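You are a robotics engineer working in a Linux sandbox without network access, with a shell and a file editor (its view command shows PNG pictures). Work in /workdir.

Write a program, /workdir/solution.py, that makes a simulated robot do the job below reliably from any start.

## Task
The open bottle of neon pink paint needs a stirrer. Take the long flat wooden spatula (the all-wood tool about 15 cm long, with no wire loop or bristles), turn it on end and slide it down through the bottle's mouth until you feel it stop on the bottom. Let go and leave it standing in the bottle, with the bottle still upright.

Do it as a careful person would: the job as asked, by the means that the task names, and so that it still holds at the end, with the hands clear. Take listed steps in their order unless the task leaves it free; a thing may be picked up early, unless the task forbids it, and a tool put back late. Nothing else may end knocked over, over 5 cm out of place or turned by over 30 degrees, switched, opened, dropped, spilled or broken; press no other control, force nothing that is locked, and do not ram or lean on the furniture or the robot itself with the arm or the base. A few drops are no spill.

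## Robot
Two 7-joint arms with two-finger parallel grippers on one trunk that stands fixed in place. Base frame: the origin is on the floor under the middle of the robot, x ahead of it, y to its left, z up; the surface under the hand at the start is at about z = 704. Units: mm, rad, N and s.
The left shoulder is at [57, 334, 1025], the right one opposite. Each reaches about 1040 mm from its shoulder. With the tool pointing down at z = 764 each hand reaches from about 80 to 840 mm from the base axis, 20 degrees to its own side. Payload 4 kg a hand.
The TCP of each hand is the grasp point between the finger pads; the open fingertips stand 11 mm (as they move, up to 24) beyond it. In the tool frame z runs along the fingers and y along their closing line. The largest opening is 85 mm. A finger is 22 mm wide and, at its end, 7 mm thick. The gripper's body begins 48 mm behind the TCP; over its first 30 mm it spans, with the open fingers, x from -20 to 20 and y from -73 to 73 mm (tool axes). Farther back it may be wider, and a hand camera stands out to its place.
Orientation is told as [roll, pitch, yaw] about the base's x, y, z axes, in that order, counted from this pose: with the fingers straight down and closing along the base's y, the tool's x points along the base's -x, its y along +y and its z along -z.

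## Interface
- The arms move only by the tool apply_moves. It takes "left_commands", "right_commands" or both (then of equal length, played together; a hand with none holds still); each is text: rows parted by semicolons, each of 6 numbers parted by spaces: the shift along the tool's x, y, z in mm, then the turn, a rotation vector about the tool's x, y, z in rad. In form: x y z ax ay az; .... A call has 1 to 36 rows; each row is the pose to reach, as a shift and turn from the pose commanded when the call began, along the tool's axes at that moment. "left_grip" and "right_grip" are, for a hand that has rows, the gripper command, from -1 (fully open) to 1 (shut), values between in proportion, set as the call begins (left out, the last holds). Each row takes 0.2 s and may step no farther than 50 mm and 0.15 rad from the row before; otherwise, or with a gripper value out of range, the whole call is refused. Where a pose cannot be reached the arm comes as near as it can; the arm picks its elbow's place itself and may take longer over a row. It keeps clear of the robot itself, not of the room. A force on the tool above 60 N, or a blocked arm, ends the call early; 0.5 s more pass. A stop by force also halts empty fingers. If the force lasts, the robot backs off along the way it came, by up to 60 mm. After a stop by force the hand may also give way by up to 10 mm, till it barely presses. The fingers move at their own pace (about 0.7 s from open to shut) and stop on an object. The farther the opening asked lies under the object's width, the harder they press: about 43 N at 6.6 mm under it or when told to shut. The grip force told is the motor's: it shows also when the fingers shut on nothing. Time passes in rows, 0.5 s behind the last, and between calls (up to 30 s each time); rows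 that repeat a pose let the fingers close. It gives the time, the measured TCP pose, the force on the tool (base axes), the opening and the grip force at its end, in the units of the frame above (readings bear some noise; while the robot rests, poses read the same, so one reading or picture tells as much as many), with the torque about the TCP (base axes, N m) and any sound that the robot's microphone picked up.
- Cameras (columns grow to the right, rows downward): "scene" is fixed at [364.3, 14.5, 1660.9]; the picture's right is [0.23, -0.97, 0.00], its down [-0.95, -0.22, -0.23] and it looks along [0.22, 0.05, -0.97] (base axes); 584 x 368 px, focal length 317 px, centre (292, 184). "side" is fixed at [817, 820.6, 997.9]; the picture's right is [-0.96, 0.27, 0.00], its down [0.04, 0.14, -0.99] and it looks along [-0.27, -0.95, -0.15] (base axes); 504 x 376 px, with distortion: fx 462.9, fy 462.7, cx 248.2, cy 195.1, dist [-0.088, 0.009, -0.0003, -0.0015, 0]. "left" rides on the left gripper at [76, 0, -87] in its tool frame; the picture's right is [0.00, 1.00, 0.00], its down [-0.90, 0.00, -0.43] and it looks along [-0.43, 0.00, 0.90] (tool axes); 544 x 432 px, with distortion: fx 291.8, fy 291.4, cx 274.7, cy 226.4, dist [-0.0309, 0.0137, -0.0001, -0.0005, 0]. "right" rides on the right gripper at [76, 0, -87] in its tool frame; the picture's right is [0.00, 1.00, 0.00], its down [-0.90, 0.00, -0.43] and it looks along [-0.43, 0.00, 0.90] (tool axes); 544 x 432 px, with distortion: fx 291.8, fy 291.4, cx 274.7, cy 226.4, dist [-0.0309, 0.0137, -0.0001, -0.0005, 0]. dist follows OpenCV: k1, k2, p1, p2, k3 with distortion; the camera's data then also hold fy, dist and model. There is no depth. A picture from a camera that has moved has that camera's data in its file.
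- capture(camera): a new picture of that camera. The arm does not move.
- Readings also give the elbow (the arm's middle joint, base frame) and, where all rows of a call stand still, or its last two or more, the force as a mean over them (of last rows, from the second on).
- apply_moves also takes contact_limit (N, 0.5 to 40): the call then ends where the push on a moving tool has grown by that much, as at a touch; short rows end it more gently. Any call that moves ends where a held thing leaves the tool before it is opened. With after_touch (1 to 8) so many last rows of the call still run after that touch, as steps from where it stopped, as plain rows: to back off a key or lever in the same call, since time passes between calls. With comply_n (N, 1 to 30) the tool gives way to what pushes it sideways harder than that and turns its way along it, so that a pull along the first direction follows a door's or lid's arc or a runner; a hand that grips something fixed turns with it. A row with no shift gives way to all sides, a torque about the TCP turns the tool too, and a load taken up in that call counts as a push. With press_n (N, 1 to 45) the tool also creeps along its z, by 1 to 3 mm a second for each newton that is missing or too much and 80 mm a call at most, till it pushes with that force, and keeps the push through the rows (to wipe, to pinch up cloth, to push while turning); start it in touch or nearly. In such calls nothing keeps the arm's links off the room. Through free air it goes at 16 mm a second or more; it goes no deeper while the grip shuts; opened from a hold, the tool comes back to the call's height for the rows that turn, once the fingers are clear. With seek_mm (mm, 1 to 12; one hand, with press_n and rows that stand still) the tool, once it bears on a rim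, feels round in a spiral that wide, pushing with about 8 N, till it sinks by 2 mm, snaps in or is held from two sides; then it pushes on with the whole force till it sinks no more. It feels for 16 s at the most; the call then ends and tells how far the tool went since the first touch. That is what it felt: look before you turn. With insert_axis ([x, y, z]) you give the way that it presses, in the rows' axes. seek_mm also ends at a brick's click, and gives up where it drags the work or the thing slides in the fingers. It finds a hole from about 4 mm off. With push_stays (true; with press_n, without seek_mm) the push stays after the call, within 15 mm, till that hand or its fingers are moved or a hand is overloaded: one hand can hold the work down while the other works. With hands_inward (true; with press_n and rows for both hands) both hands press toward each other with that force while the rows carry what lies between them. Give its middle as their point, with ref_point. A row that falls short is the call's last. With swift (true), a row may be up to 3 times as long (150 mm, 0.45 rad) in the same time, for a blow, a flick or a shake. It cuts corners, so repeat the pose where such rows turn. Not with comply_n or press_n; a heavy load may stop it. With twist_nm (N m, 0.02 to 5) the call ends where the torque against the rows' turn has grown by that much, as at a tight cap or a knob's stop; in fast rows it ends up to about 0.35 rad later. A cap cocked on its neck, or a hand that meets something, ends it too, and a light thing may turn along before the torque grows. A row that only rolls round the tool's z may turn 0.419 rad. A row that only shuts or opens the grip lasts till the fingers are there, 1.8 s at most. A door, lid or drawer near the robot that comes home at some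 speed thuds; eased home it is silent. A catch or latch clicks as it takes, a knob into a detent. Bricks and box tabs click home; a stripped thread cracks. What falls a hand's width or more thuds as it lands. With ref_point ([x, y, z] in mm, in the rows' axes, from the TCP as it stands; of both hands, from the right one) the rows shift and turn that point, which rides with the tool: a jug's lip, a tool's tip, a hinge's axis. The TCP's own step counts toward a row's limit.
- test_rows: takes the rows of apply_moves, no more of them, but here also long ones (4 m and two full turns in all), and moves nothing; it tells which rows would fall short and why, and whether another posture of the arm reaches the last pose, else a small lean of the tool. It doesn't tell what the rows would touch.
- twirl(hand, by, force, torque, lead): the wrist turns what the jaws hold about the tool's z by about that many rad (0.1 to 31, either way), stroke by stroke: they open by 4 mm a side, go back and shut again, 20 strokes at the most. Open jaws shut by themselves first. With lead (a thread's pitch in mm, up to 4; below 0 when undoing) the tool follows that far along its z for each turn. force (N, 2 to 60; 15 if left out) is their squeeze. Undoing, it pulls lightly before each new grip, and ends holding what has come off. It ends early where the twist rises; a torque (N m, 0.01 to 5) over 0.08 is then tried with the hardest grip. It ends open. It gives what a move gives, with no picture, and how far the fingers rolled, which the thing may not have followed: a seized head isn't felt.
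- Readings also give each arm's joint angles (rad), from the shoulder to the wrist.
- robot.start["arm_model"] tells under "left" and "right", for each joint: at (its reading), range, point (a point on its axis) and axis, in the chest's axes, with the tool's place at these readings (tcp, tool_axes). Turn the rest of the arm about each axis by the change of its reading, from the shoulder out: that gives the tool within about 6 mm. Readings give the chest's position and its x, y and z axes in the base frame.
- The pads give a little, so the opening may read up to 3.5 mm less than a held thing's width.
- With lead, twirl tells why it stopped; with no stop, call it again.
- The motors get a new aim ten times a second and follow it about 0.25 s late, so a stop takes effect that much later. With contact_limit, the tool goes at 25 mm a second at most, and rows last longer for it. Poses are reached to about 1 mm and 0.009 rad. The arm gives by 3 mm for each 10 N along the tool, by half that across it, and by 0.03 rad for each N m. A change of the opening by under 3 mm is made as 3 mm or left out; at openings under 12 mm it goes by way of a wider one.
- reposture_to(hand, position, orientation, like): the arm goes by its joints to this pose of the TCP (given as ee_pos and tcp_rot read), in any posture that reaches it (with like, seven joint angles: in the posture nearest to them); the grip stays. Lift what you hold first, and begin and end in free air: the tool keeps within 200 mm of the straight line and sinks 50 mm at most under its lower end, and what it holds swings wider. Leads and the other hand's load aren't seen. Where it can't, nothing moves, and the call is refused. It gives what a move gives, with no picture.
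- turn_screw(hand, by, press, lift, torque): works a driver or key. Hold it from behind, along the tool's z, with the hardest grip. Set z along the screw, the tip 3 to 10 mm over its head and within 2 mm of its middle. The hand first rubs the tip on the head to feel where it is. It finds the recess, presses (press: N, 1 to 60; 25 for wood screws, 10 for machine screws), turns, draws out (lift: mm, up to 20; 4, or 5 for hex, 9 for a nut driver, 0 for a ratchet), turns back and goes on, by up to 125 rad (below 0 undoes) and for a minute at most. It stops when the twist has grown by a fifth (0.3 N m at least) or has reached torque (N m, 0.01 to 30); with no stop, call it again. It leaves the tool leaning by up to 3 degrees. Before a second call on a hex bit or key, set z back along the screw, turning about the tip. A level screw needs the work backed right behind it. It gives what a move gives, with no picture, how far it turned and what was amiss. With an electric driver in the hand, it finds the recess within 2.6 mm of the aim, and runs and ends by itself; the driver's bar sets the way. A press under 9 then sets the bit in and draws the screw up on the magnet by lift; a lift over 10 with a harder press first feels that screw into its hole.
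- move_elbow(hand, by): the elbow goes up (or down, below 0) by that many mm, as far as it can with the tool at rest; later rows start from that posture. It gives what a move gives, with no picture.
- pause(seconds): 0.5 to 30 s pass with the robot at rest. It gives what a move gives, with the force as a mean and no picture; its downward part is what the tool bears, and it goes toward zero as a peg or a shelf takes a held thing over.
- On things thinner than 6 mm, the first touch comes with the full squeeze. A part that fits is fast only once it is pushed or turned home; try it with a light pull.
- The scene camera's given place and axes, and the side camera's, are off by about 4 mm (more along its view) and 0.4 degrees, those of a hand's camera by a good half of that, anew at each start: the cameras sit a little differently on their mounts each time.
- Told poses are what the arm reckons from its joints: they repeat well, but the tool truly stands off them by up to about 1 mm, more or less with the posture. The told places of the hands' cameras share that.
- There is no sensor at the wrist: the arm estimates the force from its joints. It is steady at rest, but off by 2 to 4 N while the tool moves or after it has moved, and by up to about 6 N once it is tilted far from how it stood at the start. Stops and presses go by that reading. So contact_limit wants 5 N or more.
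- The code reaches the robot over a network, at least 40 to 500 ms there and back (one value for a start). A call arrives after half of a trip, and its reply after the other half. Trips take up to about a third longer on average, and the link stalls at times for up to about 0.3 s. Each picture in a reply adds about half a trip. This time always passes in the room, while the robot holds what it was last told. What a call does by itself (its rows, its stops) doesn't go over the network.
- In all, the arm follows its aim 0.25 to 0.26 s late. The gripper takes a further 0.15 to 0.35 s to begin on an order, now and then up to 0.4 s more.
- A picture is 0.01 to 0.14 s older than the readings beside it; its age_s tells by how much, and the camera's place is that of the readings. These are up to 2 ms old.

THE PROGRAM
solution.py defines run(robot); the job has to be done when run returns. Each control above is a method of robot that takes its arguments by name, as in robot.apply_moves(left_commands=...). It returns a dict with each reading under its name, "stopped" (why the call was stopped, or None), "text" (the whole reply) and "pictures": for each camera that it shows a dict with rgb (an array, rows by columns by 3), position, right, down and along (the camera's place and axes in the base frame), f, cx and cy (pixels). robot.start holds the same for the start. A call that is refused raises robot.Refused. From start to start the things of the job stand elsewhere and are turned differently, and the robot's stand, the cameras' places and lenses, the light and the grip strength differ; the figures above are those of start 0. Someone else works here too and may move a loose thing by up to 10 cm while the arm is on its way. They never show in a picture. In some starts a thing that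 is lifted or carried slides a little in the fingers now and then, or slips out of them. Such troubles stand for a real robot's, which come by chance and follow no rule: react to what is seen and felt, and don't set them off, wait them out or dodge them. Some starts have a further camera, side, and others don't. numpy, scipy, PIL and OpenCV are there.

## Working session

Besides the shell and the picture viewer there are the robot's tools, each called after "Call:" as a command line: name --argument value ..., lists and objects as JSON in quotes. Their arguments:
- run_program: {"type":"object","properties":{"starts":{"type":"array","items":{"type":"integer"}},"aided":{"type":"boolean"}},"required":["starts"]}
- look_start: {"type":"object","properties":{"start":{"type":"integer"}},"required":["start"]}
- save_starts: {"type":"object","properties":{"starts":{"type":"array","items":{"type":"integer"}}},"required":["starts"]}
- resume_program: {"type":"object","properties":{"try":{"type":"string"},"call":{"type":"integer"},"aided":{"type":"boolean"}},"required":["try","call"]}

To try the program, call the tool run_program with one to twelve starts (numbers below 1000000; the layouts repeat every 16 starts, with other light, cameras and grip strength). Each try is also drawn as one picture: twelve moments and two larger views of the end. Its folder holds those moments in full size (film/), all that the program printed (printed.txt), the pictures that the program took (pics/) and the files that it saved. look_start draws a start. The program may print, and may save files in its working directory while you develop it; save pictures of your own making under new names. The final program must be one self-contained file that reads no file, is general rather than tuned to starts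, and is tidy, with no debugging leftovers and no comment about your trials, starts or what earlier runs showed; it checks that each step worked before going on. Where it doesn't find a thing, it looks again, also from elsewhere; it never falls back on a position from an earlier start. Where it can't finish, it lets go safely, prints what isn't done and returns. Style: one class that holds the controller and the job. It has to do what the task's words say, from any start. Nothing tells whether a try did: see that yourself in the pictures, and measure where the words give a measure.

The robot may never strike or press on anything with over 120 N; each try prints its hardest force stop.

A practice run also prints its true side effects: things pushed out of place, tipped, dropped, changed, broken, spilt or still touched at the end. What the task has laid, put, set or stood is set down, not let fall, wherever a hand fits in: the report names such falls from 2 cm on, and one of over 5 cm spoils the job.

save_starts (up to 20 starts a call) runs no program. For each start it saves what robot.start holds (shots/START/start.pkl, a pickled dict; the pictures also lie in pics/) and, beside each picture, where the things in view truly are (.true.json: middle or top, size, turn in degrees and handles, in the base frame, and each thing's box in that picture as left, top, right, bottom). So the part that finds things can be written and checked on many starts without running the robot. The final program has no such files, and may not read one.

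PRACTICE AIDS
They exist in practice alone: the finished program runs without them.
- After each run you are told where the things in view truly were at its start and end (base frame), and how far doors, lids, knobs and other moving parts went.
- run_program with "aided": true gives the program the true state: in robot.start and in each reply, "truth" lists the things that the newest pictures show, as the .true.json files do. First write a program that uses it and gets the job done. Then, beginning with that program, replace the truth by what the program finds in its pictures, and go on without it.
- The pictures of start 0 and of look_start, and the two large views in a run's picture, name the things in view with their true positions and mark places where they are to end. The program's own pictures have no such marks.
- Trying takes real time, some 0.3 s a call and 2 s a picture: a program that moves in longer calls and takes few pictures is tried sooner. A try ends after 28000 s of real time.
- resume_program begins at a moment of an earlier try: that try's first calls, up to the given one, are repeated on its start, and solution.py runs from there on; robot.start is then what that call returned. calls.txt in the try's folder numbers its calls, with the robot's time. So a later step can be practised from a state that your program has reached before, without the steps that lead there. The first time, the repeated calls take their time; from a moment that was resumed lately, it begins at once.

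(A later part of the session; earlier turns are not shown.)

```bash
cd /workdir; wc -l solution.py; sed -n 1,440p solution.py
```

```text
915 solution.py
"""Stand the wooden spatula in the open bottle of neon pink paint.

The hand leans along the spatula and pinches the very end of its handle, since only that end stays
above the bottle's rim. If the handle is out of reach, the spatula is first taken by its blade and
laid on the table the other way round. Lengths are in mm, angles in rad, poses 4 x 4 matrices of the TCP.
"""
from collections import namedtuple
from itertools import islice

import cv2
import numpy as np
from scipy.ndimage import map_coordinates
from scipy.optimize import minimize
from scipy.spatial.transform import Rotation

UP = np.array([0.0, 0.0, 1.0])
HANDS = ("left", "right")

# The things: the bottle's profile as (height, radius), the spatula's as (distance from the butt, half width).
TABLE_Z = 704.0
PLATE_HEIGHT, PLATE_RADIUS, MAT_HEIGHT = 76.0, 140.0, 17.0
BOTTLE_HEIGHT, BOTTLE_FLOOR = 125.0, 3.0
BOTTLE_BODY = [(0.0, 24.0), (3.0, 26.0), (98.0, 26.0), (106.0, 21.5)]
BOTTLE_NECK = [(106.0, 21.5), (BOTTLE_HEIGHT, 21.5)]
LENGTH = 150.0
HALF_WIDTHS = [(0.0, 1.8), (1.2, 3.6), (7.0, 6.0), (45.0, 5.2), (80.0, 4.6), (105.0, 6.5), (124.0, 6.8), (133.0, 5.3),
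               (139.0, 3.7), (148.0, 0.2)]
HALF_THICKNESSES = [(0.0, 2.6), (2.0, 3.1), (105.0, 3.1), (148.0, 0.9)]
OUTLINE_HEIGHT = {False: 5.0, True: 8.0}  # over what the spatula lies on: flat, and on its edge

# The hand, in tool axes: the fingertips' lower corner, and balls (x, y, z, radius) that cover hand and wrist.
CORNER = np.array([-11.0, 0.0, 23.5])
WRIST_DEPTH, WRIST_REACH = 310.0, (300.0, 722.0)
HAND_BALLS = np.array([[0, 25, -5, 15], [0, -25, -5, 15], [0, 48, -50, 22], [0, -48, -50, 22], [0, 0, -90, 40],
                       [-42, 0, -102, 25], [80, 0, -95, 28], [60, 25, -165, 30], [60, -25, -165, 30],
                       [0, 0, -160, 47], [0, 0, -235, 47], [0, 0, -310, 58]], float)
BALL_UNDERSIDE = np.array([[0, 0, -1.0]] + [[np.cos(a) * c, np.sin(a) * c, -s] for c, s in ((0.71, 0.71), (1, 0))
                                            for a in np.arange(8) * np.pi / 4])
FULL_OPENING, PICK_OPENING = 85.0, 36.0
HANDLE_HOLD, MIDDLE_HOLD = 12.0, 45.0
DRAG_LENGTH = 110.0
REST_Z = TABLE_Z + 320
TOUCH_FORCE = 6.0
ROUNDS, SEARCHES = 24, 3

Spatula = namedtuple("Spatula", "centre axis on_edge", defaults=[False])
Grasp = namedtuple("Grasp", "hand by_handle hold lean skew drag pose on_edge", defaults=[False])


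def log(*words):  # DEBUG
    with open("log.txt", "a") as out: print(*words, file=out)  # DEBUG
# DEBUG
# DEBUG
def unit(v):
    return v / np.linalg.norm(v, axis=-1, keepdims=True)


def level(heading):
    return np.array([np.cos(heading), np.sin(heading), 0.0])


def heading_of(v):
    return np.arctan2(v[1], v[0])


def matrix(axes, origin):
    pose = np.eye(4)
    pose[:3, :3], pose[:3, 3] = axes, origin
    return pose


def hand_pose(point, heading, lean, ref=CORNER):
    """The pose that puts the tool's point ref on point, the fingers leaning from straight down toward heading."""
    x = np.cos(lean) * level(heading) + np.sin(lean) * UP
    z = np.sin(lean) * level(heading) - np.cos(lean) * UP
    axes = np.column_stack([x, np.cross(z, x), z])
    return matrix(axes, point - axes @ ref)


def grasp_pose(spatula, by_handle, hold, lean, skew=0.0):
    """The pose with the fingertips down on either side of a lying spatula, hold away from one of its ends."""
    out = spatula.axis if by_handle else -spatula.axis
    corner = spatula.centre - (LENGTH / 2 - hold) * out - OUTLINE_HEIGHT[spatula.on_edge] * UP
    return hand_pose(corner, heading_of(out) + skew, lean)


def is_near(pose, other, distance, angle):
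    return (np.linalg.norm((pose - other)[:3, 3]) < distance
            and Rotation.from_matrix(pose[:3, :3].T @ other[:3, :3]).magnitude() < angle)


def carried(pose, points):
    return points @ pose[:3, :3].T + pose[:3, 3]


def shifted(pose, by):
    return matrix(pose[:3, :3], pose[:3, 3] + by)


def backed(pose, distance):
    return shifted(pose, -distance * pose[:3, 2])


def swing_and_roll(start, end):
    """The turn from start to end, split into the shortest swing of the tool's z axis and a roll about it."""
    swing = Rotation.align_vectors([end[:3, 2]], [start[:3, 2]])[0]
    rest = (swing.as_matrix() @ start[:3, :3]).T @ end[:3, :3]
    return swing, np.arctan2(rest[1, 0], rest[0, 0])


def between(start, end, step, turn, extra_roll=0.0):
    """Evenly spaced poses on the straight way from start to end; extra_roll is a number of full turns, in rad."""
    swing, roll = swing_and_roll(start, end)
    roll += extra_roll
    shift = end[:3, 3] - start[:3, 3]
    count = int(np.ceil(max(np.linalg.norm(shift) / step, np.hypot(roll, swing.magnitude()) / turn, 1)))
    shares = np.arange(1, count + 1)[:, None] / count
    axes = (Rotation.from_rotvec(shares * swing.as_rotvec()).as_matrix() @ start[:3, :3]
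            @ Rotation.from_rotvec(shares * roll * UP).as_matrix())
    return [matrix(a, start[:3, 3] + share * shift) for a, share in zip(axes, shares)]


def lens(pic):
    inner = np.array([[pic["f"], 0, pic["cx"]], [0, pic.get("fy", pic["f"]), pic["cy"]], [0, 0, 1.0]])
    return inner, np.array(pic.get("dist", np.zeros(5)), float), np.array([pic["right"], pic["down"], pic["along"]])


def project(pic, points):
    inner, (k1, k2, p1, p2, k3), axes = lens(pic)
    local = (points - pic["position"]) @ axes.T
    depth = np.maximum(local[..., 2], 1.0)
    x, y = np.clip(local[..., 0] / depth, -1.5, 1.5), np.clip(local[..., 1] / depth, -1.5, 1.5)
    r2 = x * x + y * y
    gain = 1 + r2 * (k1 + r2 * (k2 + r2 * k3))
    u = x * gain + 2 * p1 * x * y + p2 * (r2 + 2 * x * x)
    v = y * gain + p1 * (r2 + 2 * y * y) + 2 * p2 * x * y
    return np.stack([u * inner[0, 0] + inner[0, 2], v * inner[1, 1] + inner[1, 2]], -1)


def sight_line(pic, pixel):
    inner, dist, axes = lens(pic)
    x, y = cv2.undistortPoints(np.array([[pixel]], float), inner, dist).ravel()
    return np.array([x, y, 1.0]) @ axes


def at_height(pic, point, z):
    """Where the line of sight through point meets the height z."""
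    ray = point - pic["position"]
    return pic["position"] + ray * (z - pic["position"][2]) / ray[2]


def sample(pic, image, points, outside=0.0):
    pixels = project(pic, points)
    return map_coordinates(image, [pixels[..., 1], pixels[..., 0]], order=1, cval=outside)


def level_grid(centre, reach, pitch, heading=0.0):
    steps = np.arange(-reach, reach + pitch / 2, pitch)
    return centre + steps[None, :, None] * level(heading) + steps[:, None, None] * level(heading + np.pi / 2)


def climb(score, start, steps):
    """The nearest maximum of score, and its place."""
    start = np.array(start, float)
    options = {"initial_simplex": np.vstack([start, start + np.diag(steps)]), "xatol": 0.05, "fatol": 1e-4}
    fit = minimize(lambda x: -score(x), start, method="Nelder-Mead", options=options)
    return -fit.fun, fit.x


def channels(pic):
    """Red, green and blue, smoothed and balanced on the whitest things in view; what is burnt out stays on top."""
    raw = cv2.GaussianBlur(pic["rgb"].astype(np.float32), (0, 0), 0.7)
    pixels = raw[::3, ::3].reshape(-1, 3)
    pixels = pixels[pixels.max(1) < 250]
    pixels = pixels[pixels.min(1) >= np.percentile(pixels.min(1), 80)]
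    by_coolness = pixels[np.argsort(pixels[:, 2] / pixels[:, 0])]
    white = np.median(by_coolness[len(pixels) // 2:len(pixels) * 9 // 10], axis=0)
    rgb = raw * np.clip(white.mean() / white, 0.9, 1.1)
    return cv2.split(np.where(raw > 250, rgb.max(2, keepdims=True), rgb))


def woodiness(pic):
    """How much each pixel looks like pale wood: yellowish, or nearly burnt out against a dark ground."""
    r, g, b = channels(pic)
    yellow = (np.minimum(r, g) - b - np.maximum(g - r, 0) - np.maximum(r - 1.45 * g, 0)) / (r + g + b + 60)
    r, g, b = cv2.split(cv2.GaussianBlur(pic["rgb"].astype(np.float32), (0, 0), 0.7))
    alone = cv2.blur(np.float32(g > 140), (121, 121)) < 0.27
    glare = np.clip((g - 160) / 50, 0, 1) * np.clip((r - b - 8) / 12, 0, 1) * alone
    return np.maximum(np.maximum(yellow, 0.08 * glare), 0.015)


def pinkness(pic):
    r, g, b = channels(pic)
    excess = r - g - 0.8 * np.maximum(g - b, 0) - 1.5 * np.maximum(b - 0.35 * r - 0.65 * g - 15, 0)
    return np.clip((excess / (r + 25) - 0.15) / 0.25, 0, 1)


def find_plate(pic):
    """The middle of the turntable's top: a pale disc with a clay-stained centre."""
    r, g, b = channels(pic)
    pale = np.float32((np.minimum(np.minimum(r, g), b) > 0.45 * np.percentile((r + g + b) / 3, 97)) & (g - r < 0.15 * g))
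    stain = woodiness(pic) * pale
    pitch = 5.0
    grid = level_grid(np.array([700.0, 0.0, TABLE_Z + PLATE_HEIGHT]), 600, pitch)
    seen = sample(pic, np.ones_like(r), grid)
    radius = np.hypot(*np.mgrid[-40:41, -40:41]) * pitch

    def mean(image, inner, outer):
        ring = np.float32((radius >= inner) & (radius < outer))
        return cv2.filter2D(sample(pic, image, grid), -1, ring) / (cv2.filter2D(seen, -1, ring) + 0.05 * ring.sum())

    rim = PLATE_RADIUS
    score = (np.minimum(mean(pale, 0, rim), mean(pale, rim - 20, rim)) - mean(pale, rim, rim + 20)
             + 3 * (mean(stain, 0, 100) - mean(stain, rim - 12, rim)))
    return grid[np.unravel_index(np.argmax(score), score.shape)] if score.max() > 0.65 else None


def bottle_mask(pic, foot):
    mask = np.zeros(pic["rgb"].shape[:2], np.uint8)
    circle = np.array([level(a) for a in np.linspace(0, 2 * np.pi, 32, endpoint=False)])
    for part in (BOTTLE_BODY, BOTTLE_NECK):
        rings = np.vstack([foot + height * UP + radius * circle for height, radius in part])
        cv2.fillConvexPoly(mask, cv2.convexHull(np.int32(project(pic, rings) * 16)), 1, shift=4)
    return mask > 0


def find_bottle(pic, near=None):
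    """The foot of the bright pink thing whose outline is that of the upright bottle, if given not far from near."""
    pink, red = pinkness(pic), channels(pic)[0]
    solid = cv2.morphologyEx(np.uint8(pink > 0.5), cv2.MORPH_CLOSE, np.ones((3, 21)))
    _, labels, stats, centres = cv2.connectedComponentsWithStats(solid)
    found = [(0.7, None)]
    for label in 1 + np.argsort(-stats[1:, cv2.CC_STAT_AREA])[:4]:
        ray = sight_line(pic, centres[label])
        if stats[label, cv2.CC_STAT_AREA] < 80 or ray[2] > -0.05 or np.percentile(red[labels == label], 80) < 128:
            continue
        blob = np.maximum(pink, cv2.erode(solid, np.ones((3, 3)))) * cv2.dilate(np.uint8(labels == label), np.ones((5, 5)))
        area = blob.sum()

        def overlap(xy):
            mask = bottle_mask(pic, np.append(xy, TABLE_Z))
            common = blob[mask].sum()
            return common / (area + np.count_nonzero(mask) - common)

        quality, xy = climb(overlap, at_height(pic, pic["position"] + ray, TABLE_Z + 85)[:2], [10, 10])
        if near is None or np.linalg.norm(xy - near[:2]) < 220:
            found.append((quality, np.append(xy, TABLE_Z)))
    log("bottle", [(round(float(q), 2), p) for q, p in found[1:]])  # DEBUG
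    return max(found, key=lambda fit: fit[0])[1]


def spot_sticks(pic, centre, reach):
    """Wood-coloured streaks about as long as the spatula, on the level of centre, the clearest first."""
    wood = woodiness(pic)
    found = []
    for heading in np.radians(np.arange(0, 180, 4)):
        grid = level_grid(centre, reach, 2.0, heading)
        view = cv2.blur(sample(pic, wood, grid), (3, 3))
        ridge = view - np.maximum(np.roll(view, 6, 0), np.roll(view, -6, 0))
        piece = cv2.blur(np.clip(ridge, -0.02, 0.06), (13, 1))
        pieces = np.array([np.roll(piece, shift, 1) for shift in (-26, -13, 0, 13, 26)])
        beyond = np.maximum(np.roll(piece, 47, 1), np.roll(piece, -47, 1))
        score = 0.5 * (pieces.min(0) + pieces.mean(0)) - 0.3 * np.maximum(beyond, 0)
        for _ in range(3):
            row, col = np.unravel_index(np.argmax(score), score.shape)
            if score[row, col] > 0.012:
                found.append((score[row, col], Spatula(grid[row, col], level(heading))))
            score[max(row - 15, 0):row + 15, max(col - 40, 0):col + 40] = -1
    sticks = []
    for q, stick in sorted(found, key=lambda entry: -entry[0]):
        if all(np.linalg.norm(stick.centre - other.centre) > 50 for other in sticks):
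            log("stick", round(float(q), 3), stick.centre)  # DEBUG
            sticks.append(stick)
    return sticks


def outline(profile):
    """Points on the spatula's outline, as (along, across) from its middle, and their normals; four on the butt first."""
    knots = np.array(profile).T
    along = np.concatenate([np.arange(1, 10, 1.0), np.arange(11, 125, 4.0), np.arange(126, 147, 1.5)])
    slope = np.interp(along + 0.5, *knots) - np.interp(along - 0.5, *knots)
    points = np.column_stack([along - LENGTH / 2, np.interp(along, *knots)])
    normals = unit(np.column_stack([-slope, np.ones_like(slope)]))
    butt = np.array([[-LENGTH / 2, side] for side in (-1.5, -0.5, 0.5, 1.5)])
    tip = np.array([[knots[0, -1] - LENGTH / 2, 0.0]] * 4)
    return (np.vstack([butt, points, points * [1, -1], tip]),
            np.vstack([[[-1, 0]] * 4, normals, normals * [1, -1], [[2, 0]] * 4]))


OUTLINES = {False: outline(HALF_WIDTHS), True: outline(HALF_THICKNESSES)}


def contrasts(pic):
    """Two images in which the spatula stands out: by its colour, and by its paleness."""
    return woodiness(pic) / 0.06, channels(pic)[1] / 90


def edge_match(pic, images, spatula, across, gap):
    """How well one of the images falls off at each point of this spatula's outline, up to 1; gap is the blur allowed."""
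    points, normals = OUTLINES[spatula.on_edge]
    sides = spatula.centre + np.array([points - gap * normals, points + gap * normals]) @ [spatula.axis, across]
    falls = [np.subtract(*sample(pic, image, sides)) for image in images]
    return np.tanh(np.max(falls, axis=0))


def fit_lying(pic, guess):
    """The match and the place of a spatula that lies near guess; its axis runs from handle to blade."""
    images = contrasts(pic)
    fits = []
    for heading in heading_of(guess.axis) + np.array([0, np.pi]):
        def place(x):
            centre = guess.centre + x[0] * level(heading) + x[1] * level(heading + np.pi / 2)
            axis = level(heading + x[3] / 100)
            return Spatula(at_height(pic, centre, centre[2] + x[2]), axis, guess.on_edge), np.cross(UP, axis)

        def match(x, gap):
            return edge_match(pic, images, *place(x), gap).mean() - (x[2] / 70) ** 2

        _, (_, aside, _, yaw) = climb(lambda x: match(x, 3.0), np.zeros(4), [6, 3, 9, 3])
        for along in (-12, -6, 0, 6, 12):
            quality, x = climb(lambda x: match(x, 1.5), [along, aside, 0, yaw], [3, 1.5, 4, 1.5])
            butt = edge_match(pic, images, *place(x), 2.0)[:4].mean()
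            fits.append((min(quality, 0.35 + butt), place(x)[0]))
    log("lying", guess.on_edge, [(round(float(q), 3), s.centre, round(float(np.degrees(heading_of(s.axis))), 1)) for q, s in (max(f, key=lambda f: f[0]) for f in (fits[:5], fits[5:]))])  # DEBUG
    return max(fits, key=lambda fit: fit[0])


def held_spatula(grasp, pitch=0.0, yaw=0.0, aside=0.0, slide=0.0):
    """The spatula in tool axes, pivoted about the pinch and slid out of it; also the direction across it."""
    rise = OUTLINE_HEIGHT[grasp.on_edge] - 2
    pinch = CORNER + [rise * np.sin(grasp.lean), aside, -rise * np.cos(grasp.lean)]
    lean = grasp.lean + pitch
    out = unit(np.array([np.cos(lean), np.tan(yaw), np.sin(lean)]))
    across = np.cross([-np.sin(lean), 0, np.cos(lean)], out)
    centre = pinch + (LENGTH / 2 - grasp.hold + slide) * out
    return Spatula(centre, out if grasp.by_handle else -out, grasp.on_edge), across


def fit_held(pic, pose, grasp):
    """The match, and the spatula in tool axes, as the hand's own camera sees it."""
    images = contrasts(pic)

    def place(x):
        return held_spatula(grasp, x[0] / 100, x[1] / 100, x[2], x[3])

    def match(x, gap):
        (centre, axis, on_edge), across = place(x)
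        axes = pose[:3, :3]
        fit = edge_match(pic, images, Spatula(carried(pose, centre), axes @ axis, on_edge), axes @ across, gap)
        return fit.mean() - (x[0] / 60) ** 2 - (x[3] / 40) ** 2

    coarse = [(pitch, yaw, aside, 0) for pitch in range(-16, 17, 4) for yaw in range(-15, 16, 3) for aside in (-3, 0, 3)]
    starts = sorted(coarse, key=lambda x: -match(x, 3.0))[:5]
    quality, x = max((climb(lambda x: match(x, 1.5), start, [3, 1.5, 1.5, 3]) for start in starts), key=lambda fit: fit[0])
    log("held", round(float(quality), 3), "pitch, yaw deg", np.degrees(x[:2] / 100), "aside, slide", x[2:])  # DEBUG
    return quality, place(x)[0]


def fills_mouth(pic, foot):
    """Whether something that is not pink stands in the bottle's mouth."""
    grid = level_grid(np.zeros(3), 18, 1.0).reshape(-1, 3)
    mouth = foot + BOTTLE_HEIGHT * UP + grid[np.linalg.norm(grid, axis=1) < 18]
    share = np.mean(sample(pic, pinkness(pic), mouth, outside=1.0) < 0.6)
    log("mouth", round(float(share), 3))  # DEBUG
    return share > 0.04


class StirrerJob:
    """Controls both arms and does the job. A step that fails raises RuntimeError, and the job starts over."""

    def __init__(self, robot):
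        self.robot = robot
        self.state = robot.start
        chest, chest_axes = np.array(self.state["chest position"]), np.array(self.state["chest axes"])
        arms = [(hand, self.state["arm_model"][hand]) for hand in HANDS]
        self.shoulder = {hand: chest + model["point"][1] @ chest_axes for hand, model in arms}
        self.wrist_sense = {hand: np.sign(np.dot(model["axis"][6], model["tool_axes"][2])) for hand, model in arms}
        self.plate = self.bottle = self.overview = None
        self.grasp = self.held = self.blind_hand = None
        self.was_over_mouth = False
        self.dead_ends, self.used_berths = [], []
        self.searches = 0

    # Moving

    def pose(self, hand):
        axes = Rotation.from_euler("xyz", self.state[hand + "_tcp_rot"]).as_matrix() @ np.diag([-1.0, 1.0, -1.0])
        return matrix(axes, self.state[hand + "_ee_pos"])

    def rows(self, hand, poses):
        steps = np.linalg.inv(self.pose(hand)) @ np.array(poses)
        turns = Rotation.from_matrix(steps[:, :3, :3]).as_rotvec()
        for before, turn in zip(turns, turns[1:]):
            if np.linalg.norm(turn - before) > np.pi:  # past half a turn: go on the same way round
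                turn -= 2 * np.pi * unit(turn)
        numbers = np.hstack([steps[:, :3, 3], turns])
        return {hand + "_commands": ";".join(" ".join(f"{value:.4f}" for value in row) for row in numbers)}

    def follow(self, hand, poses, **options):
        """Go through poses; returns why the arm stopped early, or None."""
        for first in range(0, len(poses), 36):
            self.state = self.robot.apply_moves(**self.rows(hand, poses[first:first + 36]), **options)
            stopped = self.state["stopped"]
            s = self.state  # DEBUG
            log("   t", s["time"], hand, "corner", carried(self.pose(hand), CORNER), "F", s[hand + "_ft_force"], "open", s[hand + "_opening"], s[hand + "_grasp_force"], "q", np.array(s[hand + "_joint angles"]), (s["stopped"] or "")[:110], s.get("sound", ""))  # DEBUG
            self.check_grip()
            if stopped:
                return stopped
        return None

    def check_grip(self):
        """Make sure that the fingers still press on the spatula, if they held it."""
        if self.grasp is None:
            return
        hand = self.grasp.hand
        if self.state[hand + "_grasp_force"] < 8:
            self.state = self.robot.pause(seconds=1.0)
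            log("weak grip", self.state[hand + "_opening"], self.state[hand + "_grasp_force"])  # DEBUG
        if not 2 < self.state[hand + "_opening"] < 24:
            self.grasp = self.held = None
            self.grip(hand, PICK_OPENING)
            raise RuntimeError("the spatula is not in the fingers")

    def arrive(self, hand, path):
        stopped = self.follow(hand, path)
        if stopped or np.linalg.norm((self.pose(hand) - path[-1])[:3, 3]) > 8:
            self.dead_ends.append((hand, path[-1]))
            raise RuntimeError(f"the {hand} arm did not get where it was sent ({stopped or 'out of reach'})")

    def move(self, hand, goal, step=25.0):
        self.arrive(hand, between(self.pose(hand), goal, step, 0.08))

    def feel(self, hand, goal, step=1.0):
        """Creep toward goal; returns whether the hand touched something on the way."""
        return self.follow(hand, between(self.pose(hand), goal, step, 0.08), contact_limit=TOUCH_FORCE) is not None

    def grip(self, hand, opening):
        self.follow(hand, [self.pose(hand)] * 5, **{hand + "_grip": 1 - 2 * opening / FULL_OPENING})

    def skyline(self, points):
```

```bash
cd /workdir; sed -n 441,900p solution.py
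```

```text
        """The height that things may reach under these points: the table is bare only in front of the turntable."""
        if self.plate is None or self.bottle is None:
            return TABLE_Z + LENGTH
        ahead, aside = np.moveaxis(points[..., :2] - self.plate[:2], -1, 0)
        away = np.hypot(ahead, aside)
        height = np.select(
            [np.linalg.norm(points[..., :2] - self.bottle[:2], axis=-1) < 45, away < PLATE_RADIUS + 8, ahead > 120,
             (np.abs(aside) > 350) & (ahead > -250), (np.abs(aside) > 175) & (ahead > -140), ahead > -140],
            [BOTTLE_HEIGHT + 8, PLATE_HEIGHT, 250, 220, 100, MAT_HEIGHT + 5], 0)
        return TABLE_Z + height

    def clearance(self, poses, loaded=False, floor=TABLE_Z):
        """The least room under the hand, and under what it holds, at these poses."""
        balls = HAND_BALLS
        if loaded:
            line = self.held.centre + np.linspace(-LENGTH / 2, LENGTH / 2, 7)[:, None] * self.held.axis
            balls = np.vstack([balls, np.column_stack([line, np.full(len(line), 8.0)])])
        centres = np.array([carried(pose, balls[:, :3]) for pose in poses])
        points = centres[:, :, None] + balls[:, 3, None, None] * BALL_UNDERSIDE
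        return np.min(points[..., 2] - np.maximum(self.skyline(points), floor))

    def stretch(self, hand, pose):
        return np.linalg.norm(backed(pose, WRIST_DEPTH)[:3, 3] - self.shoulder[hand])

    def suits(self, hand, poses):
        """Whether these poses are within the arm's length and clear of the room."""
        return (all(WRIST_REACH[0] < self.stretch(hand, pose) < WRIST_REACH[1] for pose in poses)
                and self.clearance(poses) > 3)

    def reachable(self, hand, poses):
        picks = np.unique(np.linspace(0, len(poses) - 1, 36).round().astype(int))
        text = self.robot.test_rows(**self.rows(hand, [poses[i] for i in picks]))["text"]
        if "every row is in reach" not in text: log("test", hand, text[:400])  # DEBUG
        return "every row is in reach" in text

    def routes(self, hand, goal):
        """Ways to goal: straight if it is near, else high over the table, rolling either way round."""
        start, loaded = self.pose(hand), self.grasp is not None and hand == self.grasp.hand
        straight = between(start, goal, 25, 0.08)
        if is_near(start, goal, 100, 0.5) and self.clearance(straight, loaded) > 12:
            yield straight
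        roll = swing_and_roll(start, goal)[1]
        wrist = self.wrist_sense[hand] * self.state[hand + "_joint angles"][6] + roll
        for extra in sorted([0, -np.copysign(2 * np.pi, roll)], key=lambda extra: abs(wrist + extra)):
            for height in TABLE_Z + np.arange(185, 420, 40):
                first, last = (shifted(pose, max(height - pose[2, 3], 0) * UP) for pose in (start, goal))
                across = between(first, last, 30, 0.1, extra)
                if self.clearance(across, loaded, floor=TABLE_Z + LENGTH) > 12:
                    yield between(start, first, 30, 0.1) + across + between(last, goal, 30, 0.1)
                    break

    def travel(self, hand, goal, then=()):
        """Go to goal by a way from which the poses in then can be reached, too; returns False if there is none."""
        onward = [pose for a, b in zip([goal, *then], then) for pose in between(a, b, 30, 0.1)]
        if any(hand == other and is_near(pose, end, 25, 0.2) for pose in (goal, *onward) for other, end in self.dead_ends):
            return False
        for path in self.routes(hand, goal):
            if self.reachable(hand, path + onward):
                self.arrive(hand, path)
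                return True
        return False

    def rise(self, hand):
        pose = self.pose(hand)
        if pose[2, 3] < REST_Z - 10:
            self.move(hand, shifted(pose, (REST_Z - pose[2, 3]) * UP))

    def park(self, hand):
        """Take the hand to its rest, high at its own side. An arm that is wound up goes there by its joints."""
        goal = hand_pose(np.array([380, 1.3 * self.shoulder[hand][1], REST_Z]), 0.0, 0.0, ref=np.zeros(3))
        if not (is_near(self.pose(hand), goal, 20, 0.2) or self.travel(hand, goal)):
            log("REPOSTURE", hand)  # DEBUG
            self.rise(hand)
            self.state = self.robot.reposture_to(hand=hand, position=goal[:3, 3].tolist(), orientation=[0.0, 0.0, np.pi])

    # Looking

    def look(self, camera):
        reply = self.robot.capture(camera=camera)  # DEBUG
        log("look", camera, [(t["name"][:9], t["centre"], t.get("yaw"), t.get("tilt")) for t in reply.get("truth", []) if "spatula" in t["name"] or "pink paint bottle" in t["name"]])  # DEBUG
        for t in reply.get("truth", []):  # DEBUG
            if "spatula" in t["name"] and self.grasp and camera == self.grasp.hand: log("   true hold", 75 - np.linalg.norm(t["centre"] - carried(self.pose(camera), held_spatula(self.grasp._replace(hold=75))[0].centre)), "true centre in tool", carried(np.linalg.inv(self.pose(camera)), np.array(t["centre"])))  # DEBUG
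        return reply["pictures"][camera]  # DEBUG
        return self.robot.capture(camera=camera)["pictures"][camera]

    def survey(self):
        """A picture from above, with the arms out of the way."""
        for hand in HANDS:
            self.park(hand)
        self.overview = self.look("scene")
        return self.overview

    def views(self):
        """Fresh pictures of the table, one at a time: from above, then from each hand held over it."""
        yield self.survey()
        yield self.survey()
        for hand, other in (HANDS, HANDS[::-1]):
            for lean in np.radians([50, 20]):
                self.park(other)
                if self.travel(hand, hand_pose(np.array([420, 0.4 * self.shoulder[hand][1], REST_Z]), 0.0, lean)):
                    yield self.look(hand)

    def resting(self, pic, spatula):
        """The spatula moved along the line of sight onto what lies under it: turntable, mat or table."""
        for height in (PLATE_HEIGHT, MAT_HEIGHT, 0):
            centre = at_height(pic, spatula.centre, TABLE_Z + height + OUTLINE_HEIGHT[spatula.on_edge])
            offset = (centre - self.plate)[:2]
            if np.linalg.norm(offset) < PLATE_RADIUS or (height < PLATE_HEIGHT and offset[0] > -130):
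                break
        return spatula._replace(centre=centre)

    @staticmethod
    def on_mat(spatula):
        return MAT_HEIGHT < spatula.centre[2] - TABLE_Z < PLATE_HEIGHT

    def sightings(self):
        """The likeliest new place of the spatula in one view after the other; finds turntable and bottle on the way."""
        tried = []
        for pic in self.views():
            self.track_bottle(pic)
            self.plate = find_plate(pic) if self.plate is None else self.plate
            log("plate", self.plate)  # DEBUG
            if self.plate is None or self.bottle is None:
                continue
            middle = self.plate + [-200, -60, OUTLINE_HEIGHT[False]]
            sticks = [self.resting(pic, stick) for stick in spot_sticks(pic, middle, 480)]
            for stick in sorted(sticks, key=self.on_mat):
                if (np.all(np.abs(stick.centre - middle) < 330) and self.grasps(stick)
                        and all(np.linalg.norm(stick.centre - place) > 15 for place in tried)):
                    tried.append(stick.centre)
                    yield stick
                    break

    def track_bottle(self, pic):
        """Take the bottle's place from this picture; returns by how much it has changed, or None if it isn't seen."""
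        bottle = find_bottle(pic, self.bottle)
        if bottle is None:
            return None
        before, self.bottle = bottle if self.bottle is None else self.bottle, bottle
        return np.linalg.norm(bottle - before)

    def inspect(self, hand, guess):
        """The spatula lying near guess, as the hand's camera sees it in one of a few pictures, or None."""
        return next(filter(None, (self.recognise(self.look(hand), guess) for _ in range(3))), None)

    def recognise(self, pic, guess):
        """The spatula lying near guess in this picture, or None.

        Among the thin tools on the mat only its flat outline counts; elsewhere it may also lie on its edge.
        """
        for stick in spot_sticks(pic, guess.centre, 200)[:3]:
            ways = [False] if self.on_mat(self.resting(pic, stick)) else [False, True]
            fits = [fit_lying(pic, self.resting(pic, stick._replace(on_edge=on_edge))) for on_edge in ways]
            quality, spatula = max(fits, key=lambda fit: fit[0])
            if quality > 0.44 and np.linalg.norm(spatula.centre - guess.centre) < LENGTH:
                height = self.resting(pic, spatula).centre[2]
                to_near_end = np.copysign(LENGTH / 2, (pic["position"] - spatula.centre) @ spatula.axis) * spatula.axis
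                log("-> centre", at_height(pic, spatula.centre + to_near_end, height) - to_near_end, "EDGE" * spatula.on_edge, round(quality, 2))  # DEBUG
                return spatula._replace(centre=at_height(pic, spatula.centre + to_near_end, height) - to_near_end)
        return None

    def check_hold(self):
        """Measure how the spatula sits in the fingers; returns the picture."""
        hand = self.grasp.hand
        pic = self.look(hand)
        quality, held = fit_held(pic, self.pose(hand), self.grasp)
        if quality < 0.25:
            raise RuntimeError("the spatula is not to be seen in the fingers")
        self.held = held
        log("   fit centre in tool", held.centre)  # DEBUG
        return pic

    # Picking up and laying down

    def is_open(self, points):
        """Whether these points lie well within the bare part of the table, and away from the bottle."""
        offsets = (points - self.plate)[:, :2]
        return (np.all((offsets > [-470, -300]) & (offsets < [-110, 170]))
                and np.linalg.norm((points - self.bottle)[:, :2], axis=1).min() > 50)

    def grasps(self, spatula):
        """The ways to take the spatula, the best first.

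        Askew, the shutting fingers swing it into line. Only the turntable has room for a wide swing;
        elsewhere a spatula that is hemmed in has to be dragged into the open first.
        """
        ways = [(True, HANDLE_HOLD, lean, 0, False) for lean in (50, 45, 55, 40, 35)]
        ways += [(False, hold, lean, 0, False) for hold in (MIDDLE_HOLD, 28.0) for lean in (50, 45, 55, 40, 30, 20)]
        on_plate = spatula.centre[2] > TABLE_Z + PLATE_HEIGHT
        askew = [(MIDDLE_HOLD, lean, skew, False)
                 for skew in ((12, 24, 36, 48, 56) if on_plate else (12,)) for lean in (45, 55)]
        if not on_plate:
            askew += [(hold, 57, skew, True) for hold in (70.0, 45.0, 25.0) for skew in (90, 60, 30)]
        ways += [(by_handle, hold, lean, side * skew, drag)
                 for hold, lean, skew, drag in askew for side in (1, -1) for by_handle in (True, False)]
        line = spatula.centre + np.linspace(-LENGTH / 2, LENGTH / 2, 5)[:, None] * spatula.axis
        options = []
        for rank, (by_handle, hold, lean, skew, drag) in enumerate(ways):
            lean, skew = np.radians([lean, skew])
            pose = grasp_pose(spatula, by_handle, hold, lean, skew)
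            poses = [pose, shifted(pose, 30 * UP), backed(pose, 110)]
            if drag:
                pull = -DRAG_LENGTH * level(heading_of(pose[:3, 2]))
                poses[0] = shifted(pose, 14 * UP)
                poses.append(shifted(poses[0], pull))
                if not self.is_open(np.vstack([line + pull / 2, line + pull])):
                    continue
            for hand in HANDS:
                if self.suits(hand, poses):
                    cost = (10 * (hold != HANDLE_HOLD) + rank + max(self.stretch(hand, pose) - 600, 0) / 40
                            + np.linalg.norm((self.pose(hand) - pose)[:3, 3]) / 300 + 20 * (hand == self.blind_hand))
                    options.append((cost, Grasp(hand, by_handle, hold, lean, skew, drag, pose)))
        return [grasp for _, grasp in sorted(options, key=lambda option: option[0])]

    def hover(self, spatula):
        """Bring a hand to where it looks along the spatula, ready to take it; returns that grasp, or None."""
        for grasp in self.grasps(spatula)[:20]:
            self.park(HANDS[grasp.hand == "left"])
            if self.travel(grasp.hand, backed(grasp.pose, 110), then=[grasp.pose]):
                log("hover", grasp[:3], np.degrees(grasp[3:5]), "DRAG" * grasp.drag)  # DEBUG
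                self.grip(grasp.hand, 0 if grasp.drag else PICK_OPENING / np.cos(grasp.skew))
                return grasp
        return None

    def confirm(self, grasp, spatula):
        """Look again; returns the spatula as seen, and the grasp fitted to it if that changes it but little."""
        seen = self.inspect(grasp.hand, spatula)
        if seen is None:
            return None, None
        pose = grasp_pose(seen, grasp.by_handle, grasp.hold, grasp.lean, grasp.skew)
        return seen, grasp._replace(pose=pose) if is_near(pose, grasp.pose, 12, 0.1) else None

    def pick(self, spatula):
        """Take the spatula that is thought to lie there; returns False if it doesn't, or is out of reach."""
        for _ in range(8):
            planned = self.hover(spatula)
            if planned is None:
                return False
            hand = planned.hand
            spatula, grasp = self.confirm(planned, spatula)
            if grasp:
                self.move(hand, shifted(grasp.pose, 14 * UP), 15)
                seen, grasp = self.confirm(grasp, spatula)
                if grasp is None:
                    print("The spatula is no longer where it was.")
                elif grasp.drag:
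                    self.drag(grasp)
                else:
                    self.pinch(grasp)
                    return True
                self.move(hand, shifted(backed(self.pose(hand), 100), 10 * UP))
                spatula = self.inspect(hand, spatula) or seen
            if spatula is None:
                self.blind_hand = hand
                return False
        return False

    def touch_down(self, hand, pose, margin):
        """Lower the hand till it feels the surface, which it should within margin above pose."""
        for _ in range(3):
            if not self.feel(hand, shifted(pose, -14 * UP)):
                break
            if self.pose(hand)[2, 3] < pose[2, 3] + margin:
                return
        raise RuntimeError("the surface is not felt where it should be")

    def drag(self, grasp):
        """Press the shut fingers on the spatula and draw it back."""
        hand = grasp.hand
        self.move(hand, shifted(grasp.pose, 14 * UP))
        self.touch_down(hand, grasp.pose, 13)
        self.move(hand, shifted(self.pose(hand), -1.5 * UP))
        self.move(hand, shifted(self.pose(hand), -DRAG_LENGTH * level(heading_of(grasp.pose[:3, 2]))), 6)
        self.move(hand, shifted(self.pose(hand), 14 * UP), 6)

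    def pinch(self, grasp):
        """Shut the fingers just above the surface and lift. A skew pinch only lines the spatula up for a second one."""
        hand, self.blind_hand = grasp.hand, None
        self.move(hand, shifted(grasp.pose, 7 * UP))
        for opening in (24, 0) if grasp.skew else (0,):
            self.touch_down(hand, grasp.pose, 2.5)
            self.move(hand, shifted(self.pose(hand), 1.3 * UP))
            self.grip(hand, 0)
            if opening:
                self.grip(hand, opening)
        self.grasp = grasp._replace(on_edge=self.state[hand + "_opening"] < 7.5)
        self.held = held_spatula(self.grasp)[0]
        self.check_grip()
        self.move(hand, shifted(self.pose(hand), 30 * UP), 8)
        self.check_hold()

    def is_bare(self, spatula):
        """Whether the overview shows plain table all round this place."""
        grid = level_grid(spatula.centre, LENGTH / 2 + 25, 5.0, heading_of(spatula.axis))[12:-12]
        brightest = cv2.blur(self.overview["rgb"].max(2).astype(np.float32), (3, 3))
        values = sample(self.overview, brightest, grid, outside=255.0)
        return np.median(values) < 140 and np.percentile(values, 99) < np.median(values) + 50

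    def berths(self):
        """Places on the bare table where the held spatula can be laid for its handle to be taken, the best first."""
        hand, by_handle, hold, lean = self.grasp[:4]
        inward = -np.copysign(np.pi / 2, self.shoulder[hand][1])
        options = []
        for ahead in range(-400, -239, 40):
            for aside in range(-240, 41, 56):
                for turn in np.radians(np.arange(-60, 61, 20)):
                    centre, out = self.plate * [1, 1, 0] + [ahead, aside, TABLE_Z + 5], level(inward + turn)
                    spatula = Spatula(centre, out if by_handle else -out)
                    pose, retake = grasp_pose(spatula, by_handle, hold, lean), grasp_pose(spatula, True, HANDLE_HOLD, 0.87)
                    room = min(np.linalg.norm((centre + d * out - self.bottle)[:2]) for d in range(-180, 181, 60))
                    stretch = max(self.stretch(hand, pose), min(self.stretch(other, retake) for other in HANDS))
                    cost = (abs(turn) + max(stretch - 640, 0) / 40 + max(150 - room, 0) / 40
                            + abs(ahead + 320) / 80 + abs(aside + 70) / 300
                            + sum(np.linalg.norm(centre - used) < 60 for used in self.used_berths) / 2)
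                    options.append((cost, pose, spatula))
        for _, pose, spatula in sorted(options, key=lambda option: option[0]):
            if (self.suits(hand, [pose, backed(pose, 110)]) and self.is_bare(spatula)
                    and any(grasp.hold == HANDLE_HOLD for grasp in self.grasps(spatula))):
                yield pose, spatula

    def lay_down(self):
        """Lay the spatula on the table and let go of it; returns its place."""
        hand = self.grasp.hand
        for pose, spatula in islice(self.berths(), 25):
            log("lay", spatula)  # DEBUG
            if not self.travel(hand, shifted(pose, 60 * UP), then=[pose]):
                continue
            if (self.track_bottle(self.look("scene")) or 0) > 25:
                raise RuntimeError("the bottle has been moved")
            self.move(hand, shifted(pose, 12 * UP), 12)
            self.touch_down(hand, pose, 8)
            self.let_go(PICK_OPENING)
            self.used_berths.append(spatula.centre)
            return spatula
        raise RuntimeError("there is no place to lay the spatula down")

    def let_go(self, opening):
        hand = self.grasp.hand
        self.grasp = self.held = None
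        self.grip(hand, opening)
        self.move(hand, shifted(self.pose(hand), 12 * UP), 6)
        self.move(hand, backed(self.pose(hand), 90), 15)

    # Inserting

    def upright_pose(self, heading, height, back=0.0):
        """The pose in which the spatula hangs plumb with its tip this high over the bottle's rim.

        It hangs a little off the middle of the mouth, which leaves the lowest corner of the fingers more room.
        """
        axis = self.held.axis
        pose = hand_pose(np.zeros(3), heading, np.arctan2(axis[2], axis[0]) - np.pi / 2, ref=self.tip())
        mouth = self.bottle + BOTTLE_HEIGHT * UP + (back - 4.0) * level(heading)
        return shifted(pose, mouth - height * pose[:3, :3] @ axis)

    def tip(self):
        return self.held.centre + LENGTH / 2 * self.held.axis

    def turn_on_end(self):
        """Carry the spatula to the bottle and hang it plumb beside the mouth, over the table; returns the heading."""
        hand = self.grasp.hand
        home, now = heading_of(self.shoulder[hand] - self.bottle), heading_of(self.pose(hand)[:3, 0])
        side = np.sign(np.sin(now - home)) or 1
        headings = home + side * np.radians([55, 80, -55, -80, 30, -30, 110, -110, 0])
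        for heading in sorted(headings, key=lambda h: (self.bottle + 50 * level(h) - self.plate)[0] < -450):
            view, above, deep = (self.upright_pose(heading, *place) for place in ((25, 50), (12,), (-BOTTLE_HEIGHT,)))
            if (all(380 < self.stretch(hand, pose) < 700 for pose in (view, above, deep))
                    and self.clearance([view, above, shifted(deep, 30 * UP)]) > 20
                    and self.travel(hand, view, then=[above, deep])):
                return heading
        raise RuntimeError("the hand finds no way to the bottle")

    def bottle_shift(self, pic):
        """How far the bottle is from where it was thought to be, by this picture or else by one from above."""
        shift = self.track_bottle(pic)
        if shift is None:
            shift = self.track_bottle(self.look("scene"))
        if shift is None:
            raise RuntimeError("the bottle is not to be seen")
        return shift

    def tip_is_inside(self):
        """Whether the hand's camera sees the spatula enter the mouth, and the bottle's wall hide its tip."""
        hand = self.grasp.hand
        pic = self.look(hand)
        blade = carried(self.pose(hand), self.tip() - np.arange(6, 22)[:, None] * self.held.axis)
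        log("inside", np.median(sample(pic, woodiness(pic), blade)))  # DEBUG
        hidden = np.median(sample(pic, woodiness(pic), blade)) < 0.04
        return self.bottle_shift(pic) < 10 and hidden and fills_mouth(pic, self.bottle)

    def enter_mouth(self):
        """Bring the spatula's tip into the bottle's mouth; returns the hand's heading."""
        hand = self.grasp.hand
        for _ in range(4):
            heading = self.turn_on_end()
            if self.bottle_shift(self.check_hold()) > 30:
                continue
            self.was_over_mouth = True
            self.move(hand, self.upright_pose(heading, 12), 15)
            if self.bottle_shift(self.check_hold()) > 12:
                continue
            if np.linalg.norm(self.tip() - CORNER) > LENGTH - 4:
                raise RuntimeError("the spatula has slid to the very end of the fingers")
            self.move(hand, self.upright_pose(heading, 8), 15)
            if not self.feel(hand, self.upright_pose(heading, -65), 4) and self.tip_is_inside():
                return heading
            self.rise(hand)
        raise RuntimeError("the spatula does not go into the mouth")

    def insert(self):
        """Slide the spatula down till it stops on the bottom, and let go; returns whether it is seen standing there."""
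        hand = self.grasp.hand
        heading = self.enter_mouth()
        depth = BOTTLE_HEIGHT - BOTTLE_FLOOR
        self.feel(hand, self.upright_pose(heading, 14 - depth), 5)
        self.touch_down(hand, self.upright_pose(heading, -depth), 7)
        log("tip", carried(self.pose(hand), self.tip()))  # DEBUG
        self.look(hand)  # DEBUG
        self.let_go(19)
        pic = self.look(hand)
        return self.track_bottle(pic) is not None and fills_mouth(pic, self.bottle)

    def stands_in_bottle(self):
        """Whether the spatula is in the bottle, by a look at the mouth from above."""
        self.track_bottle(self.survey())
        for hand in sorted(HANDS, key=lambda hand: np.linalg.norm(self.shoulder[hand] - self.bottle)):
            heading = heading_of(self.bottle - self.shoulder[hand])
            if self.travel(hand, hand_pose(self.bottle + 200 * UP - 90 * level(heading), heading, np.radians(35))):
                pic = self.look(hand)
                if self.track_bottle(pic) is not None:
                    return fills_mouth(pic, self.bottle)
                self.park(hand)
        raise RuntimeError("the bottle's mouth is not to be seen")

    # The job

    def attempt(self):
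        """One round from whatever state the last one left; returns whether the spatula stands in the bottle."""
        if self.was_over_mouth and self.grasp is None:
            if self.stands_in_bottle():
                return True
            self.was_over_mouth = False
        if not (self.grasp and self.pick(self.lay_down())) and not any(map(self.pick, self.sightings())):
            self.searches += 1
            raise RuntimeError("the spatula is not found within reach")
        return self.grasp.hold == HANDLE_HOLD and self.insert()

    def set_down(self):
        """Lower the held spatula onto whatever is under it, and let go."""
        hand = self.grasp.hand
        self.feel(hand, shifted(self.pose(hand), (TABLE_Z - self.pose(hand)[2, 3]) * UP), 5)
        self.let_go(PICK_OPENING)

    def guarded(self, step, *arguments):
        """The result of step, or None if it fails."""
        try:
            return step(*arguments)
        except (RuntimeError, self.robot.Refused) as trouble:
            print("Trouble:", trouble)
            log("TROUBLE", trouble)  # DEBUG
```

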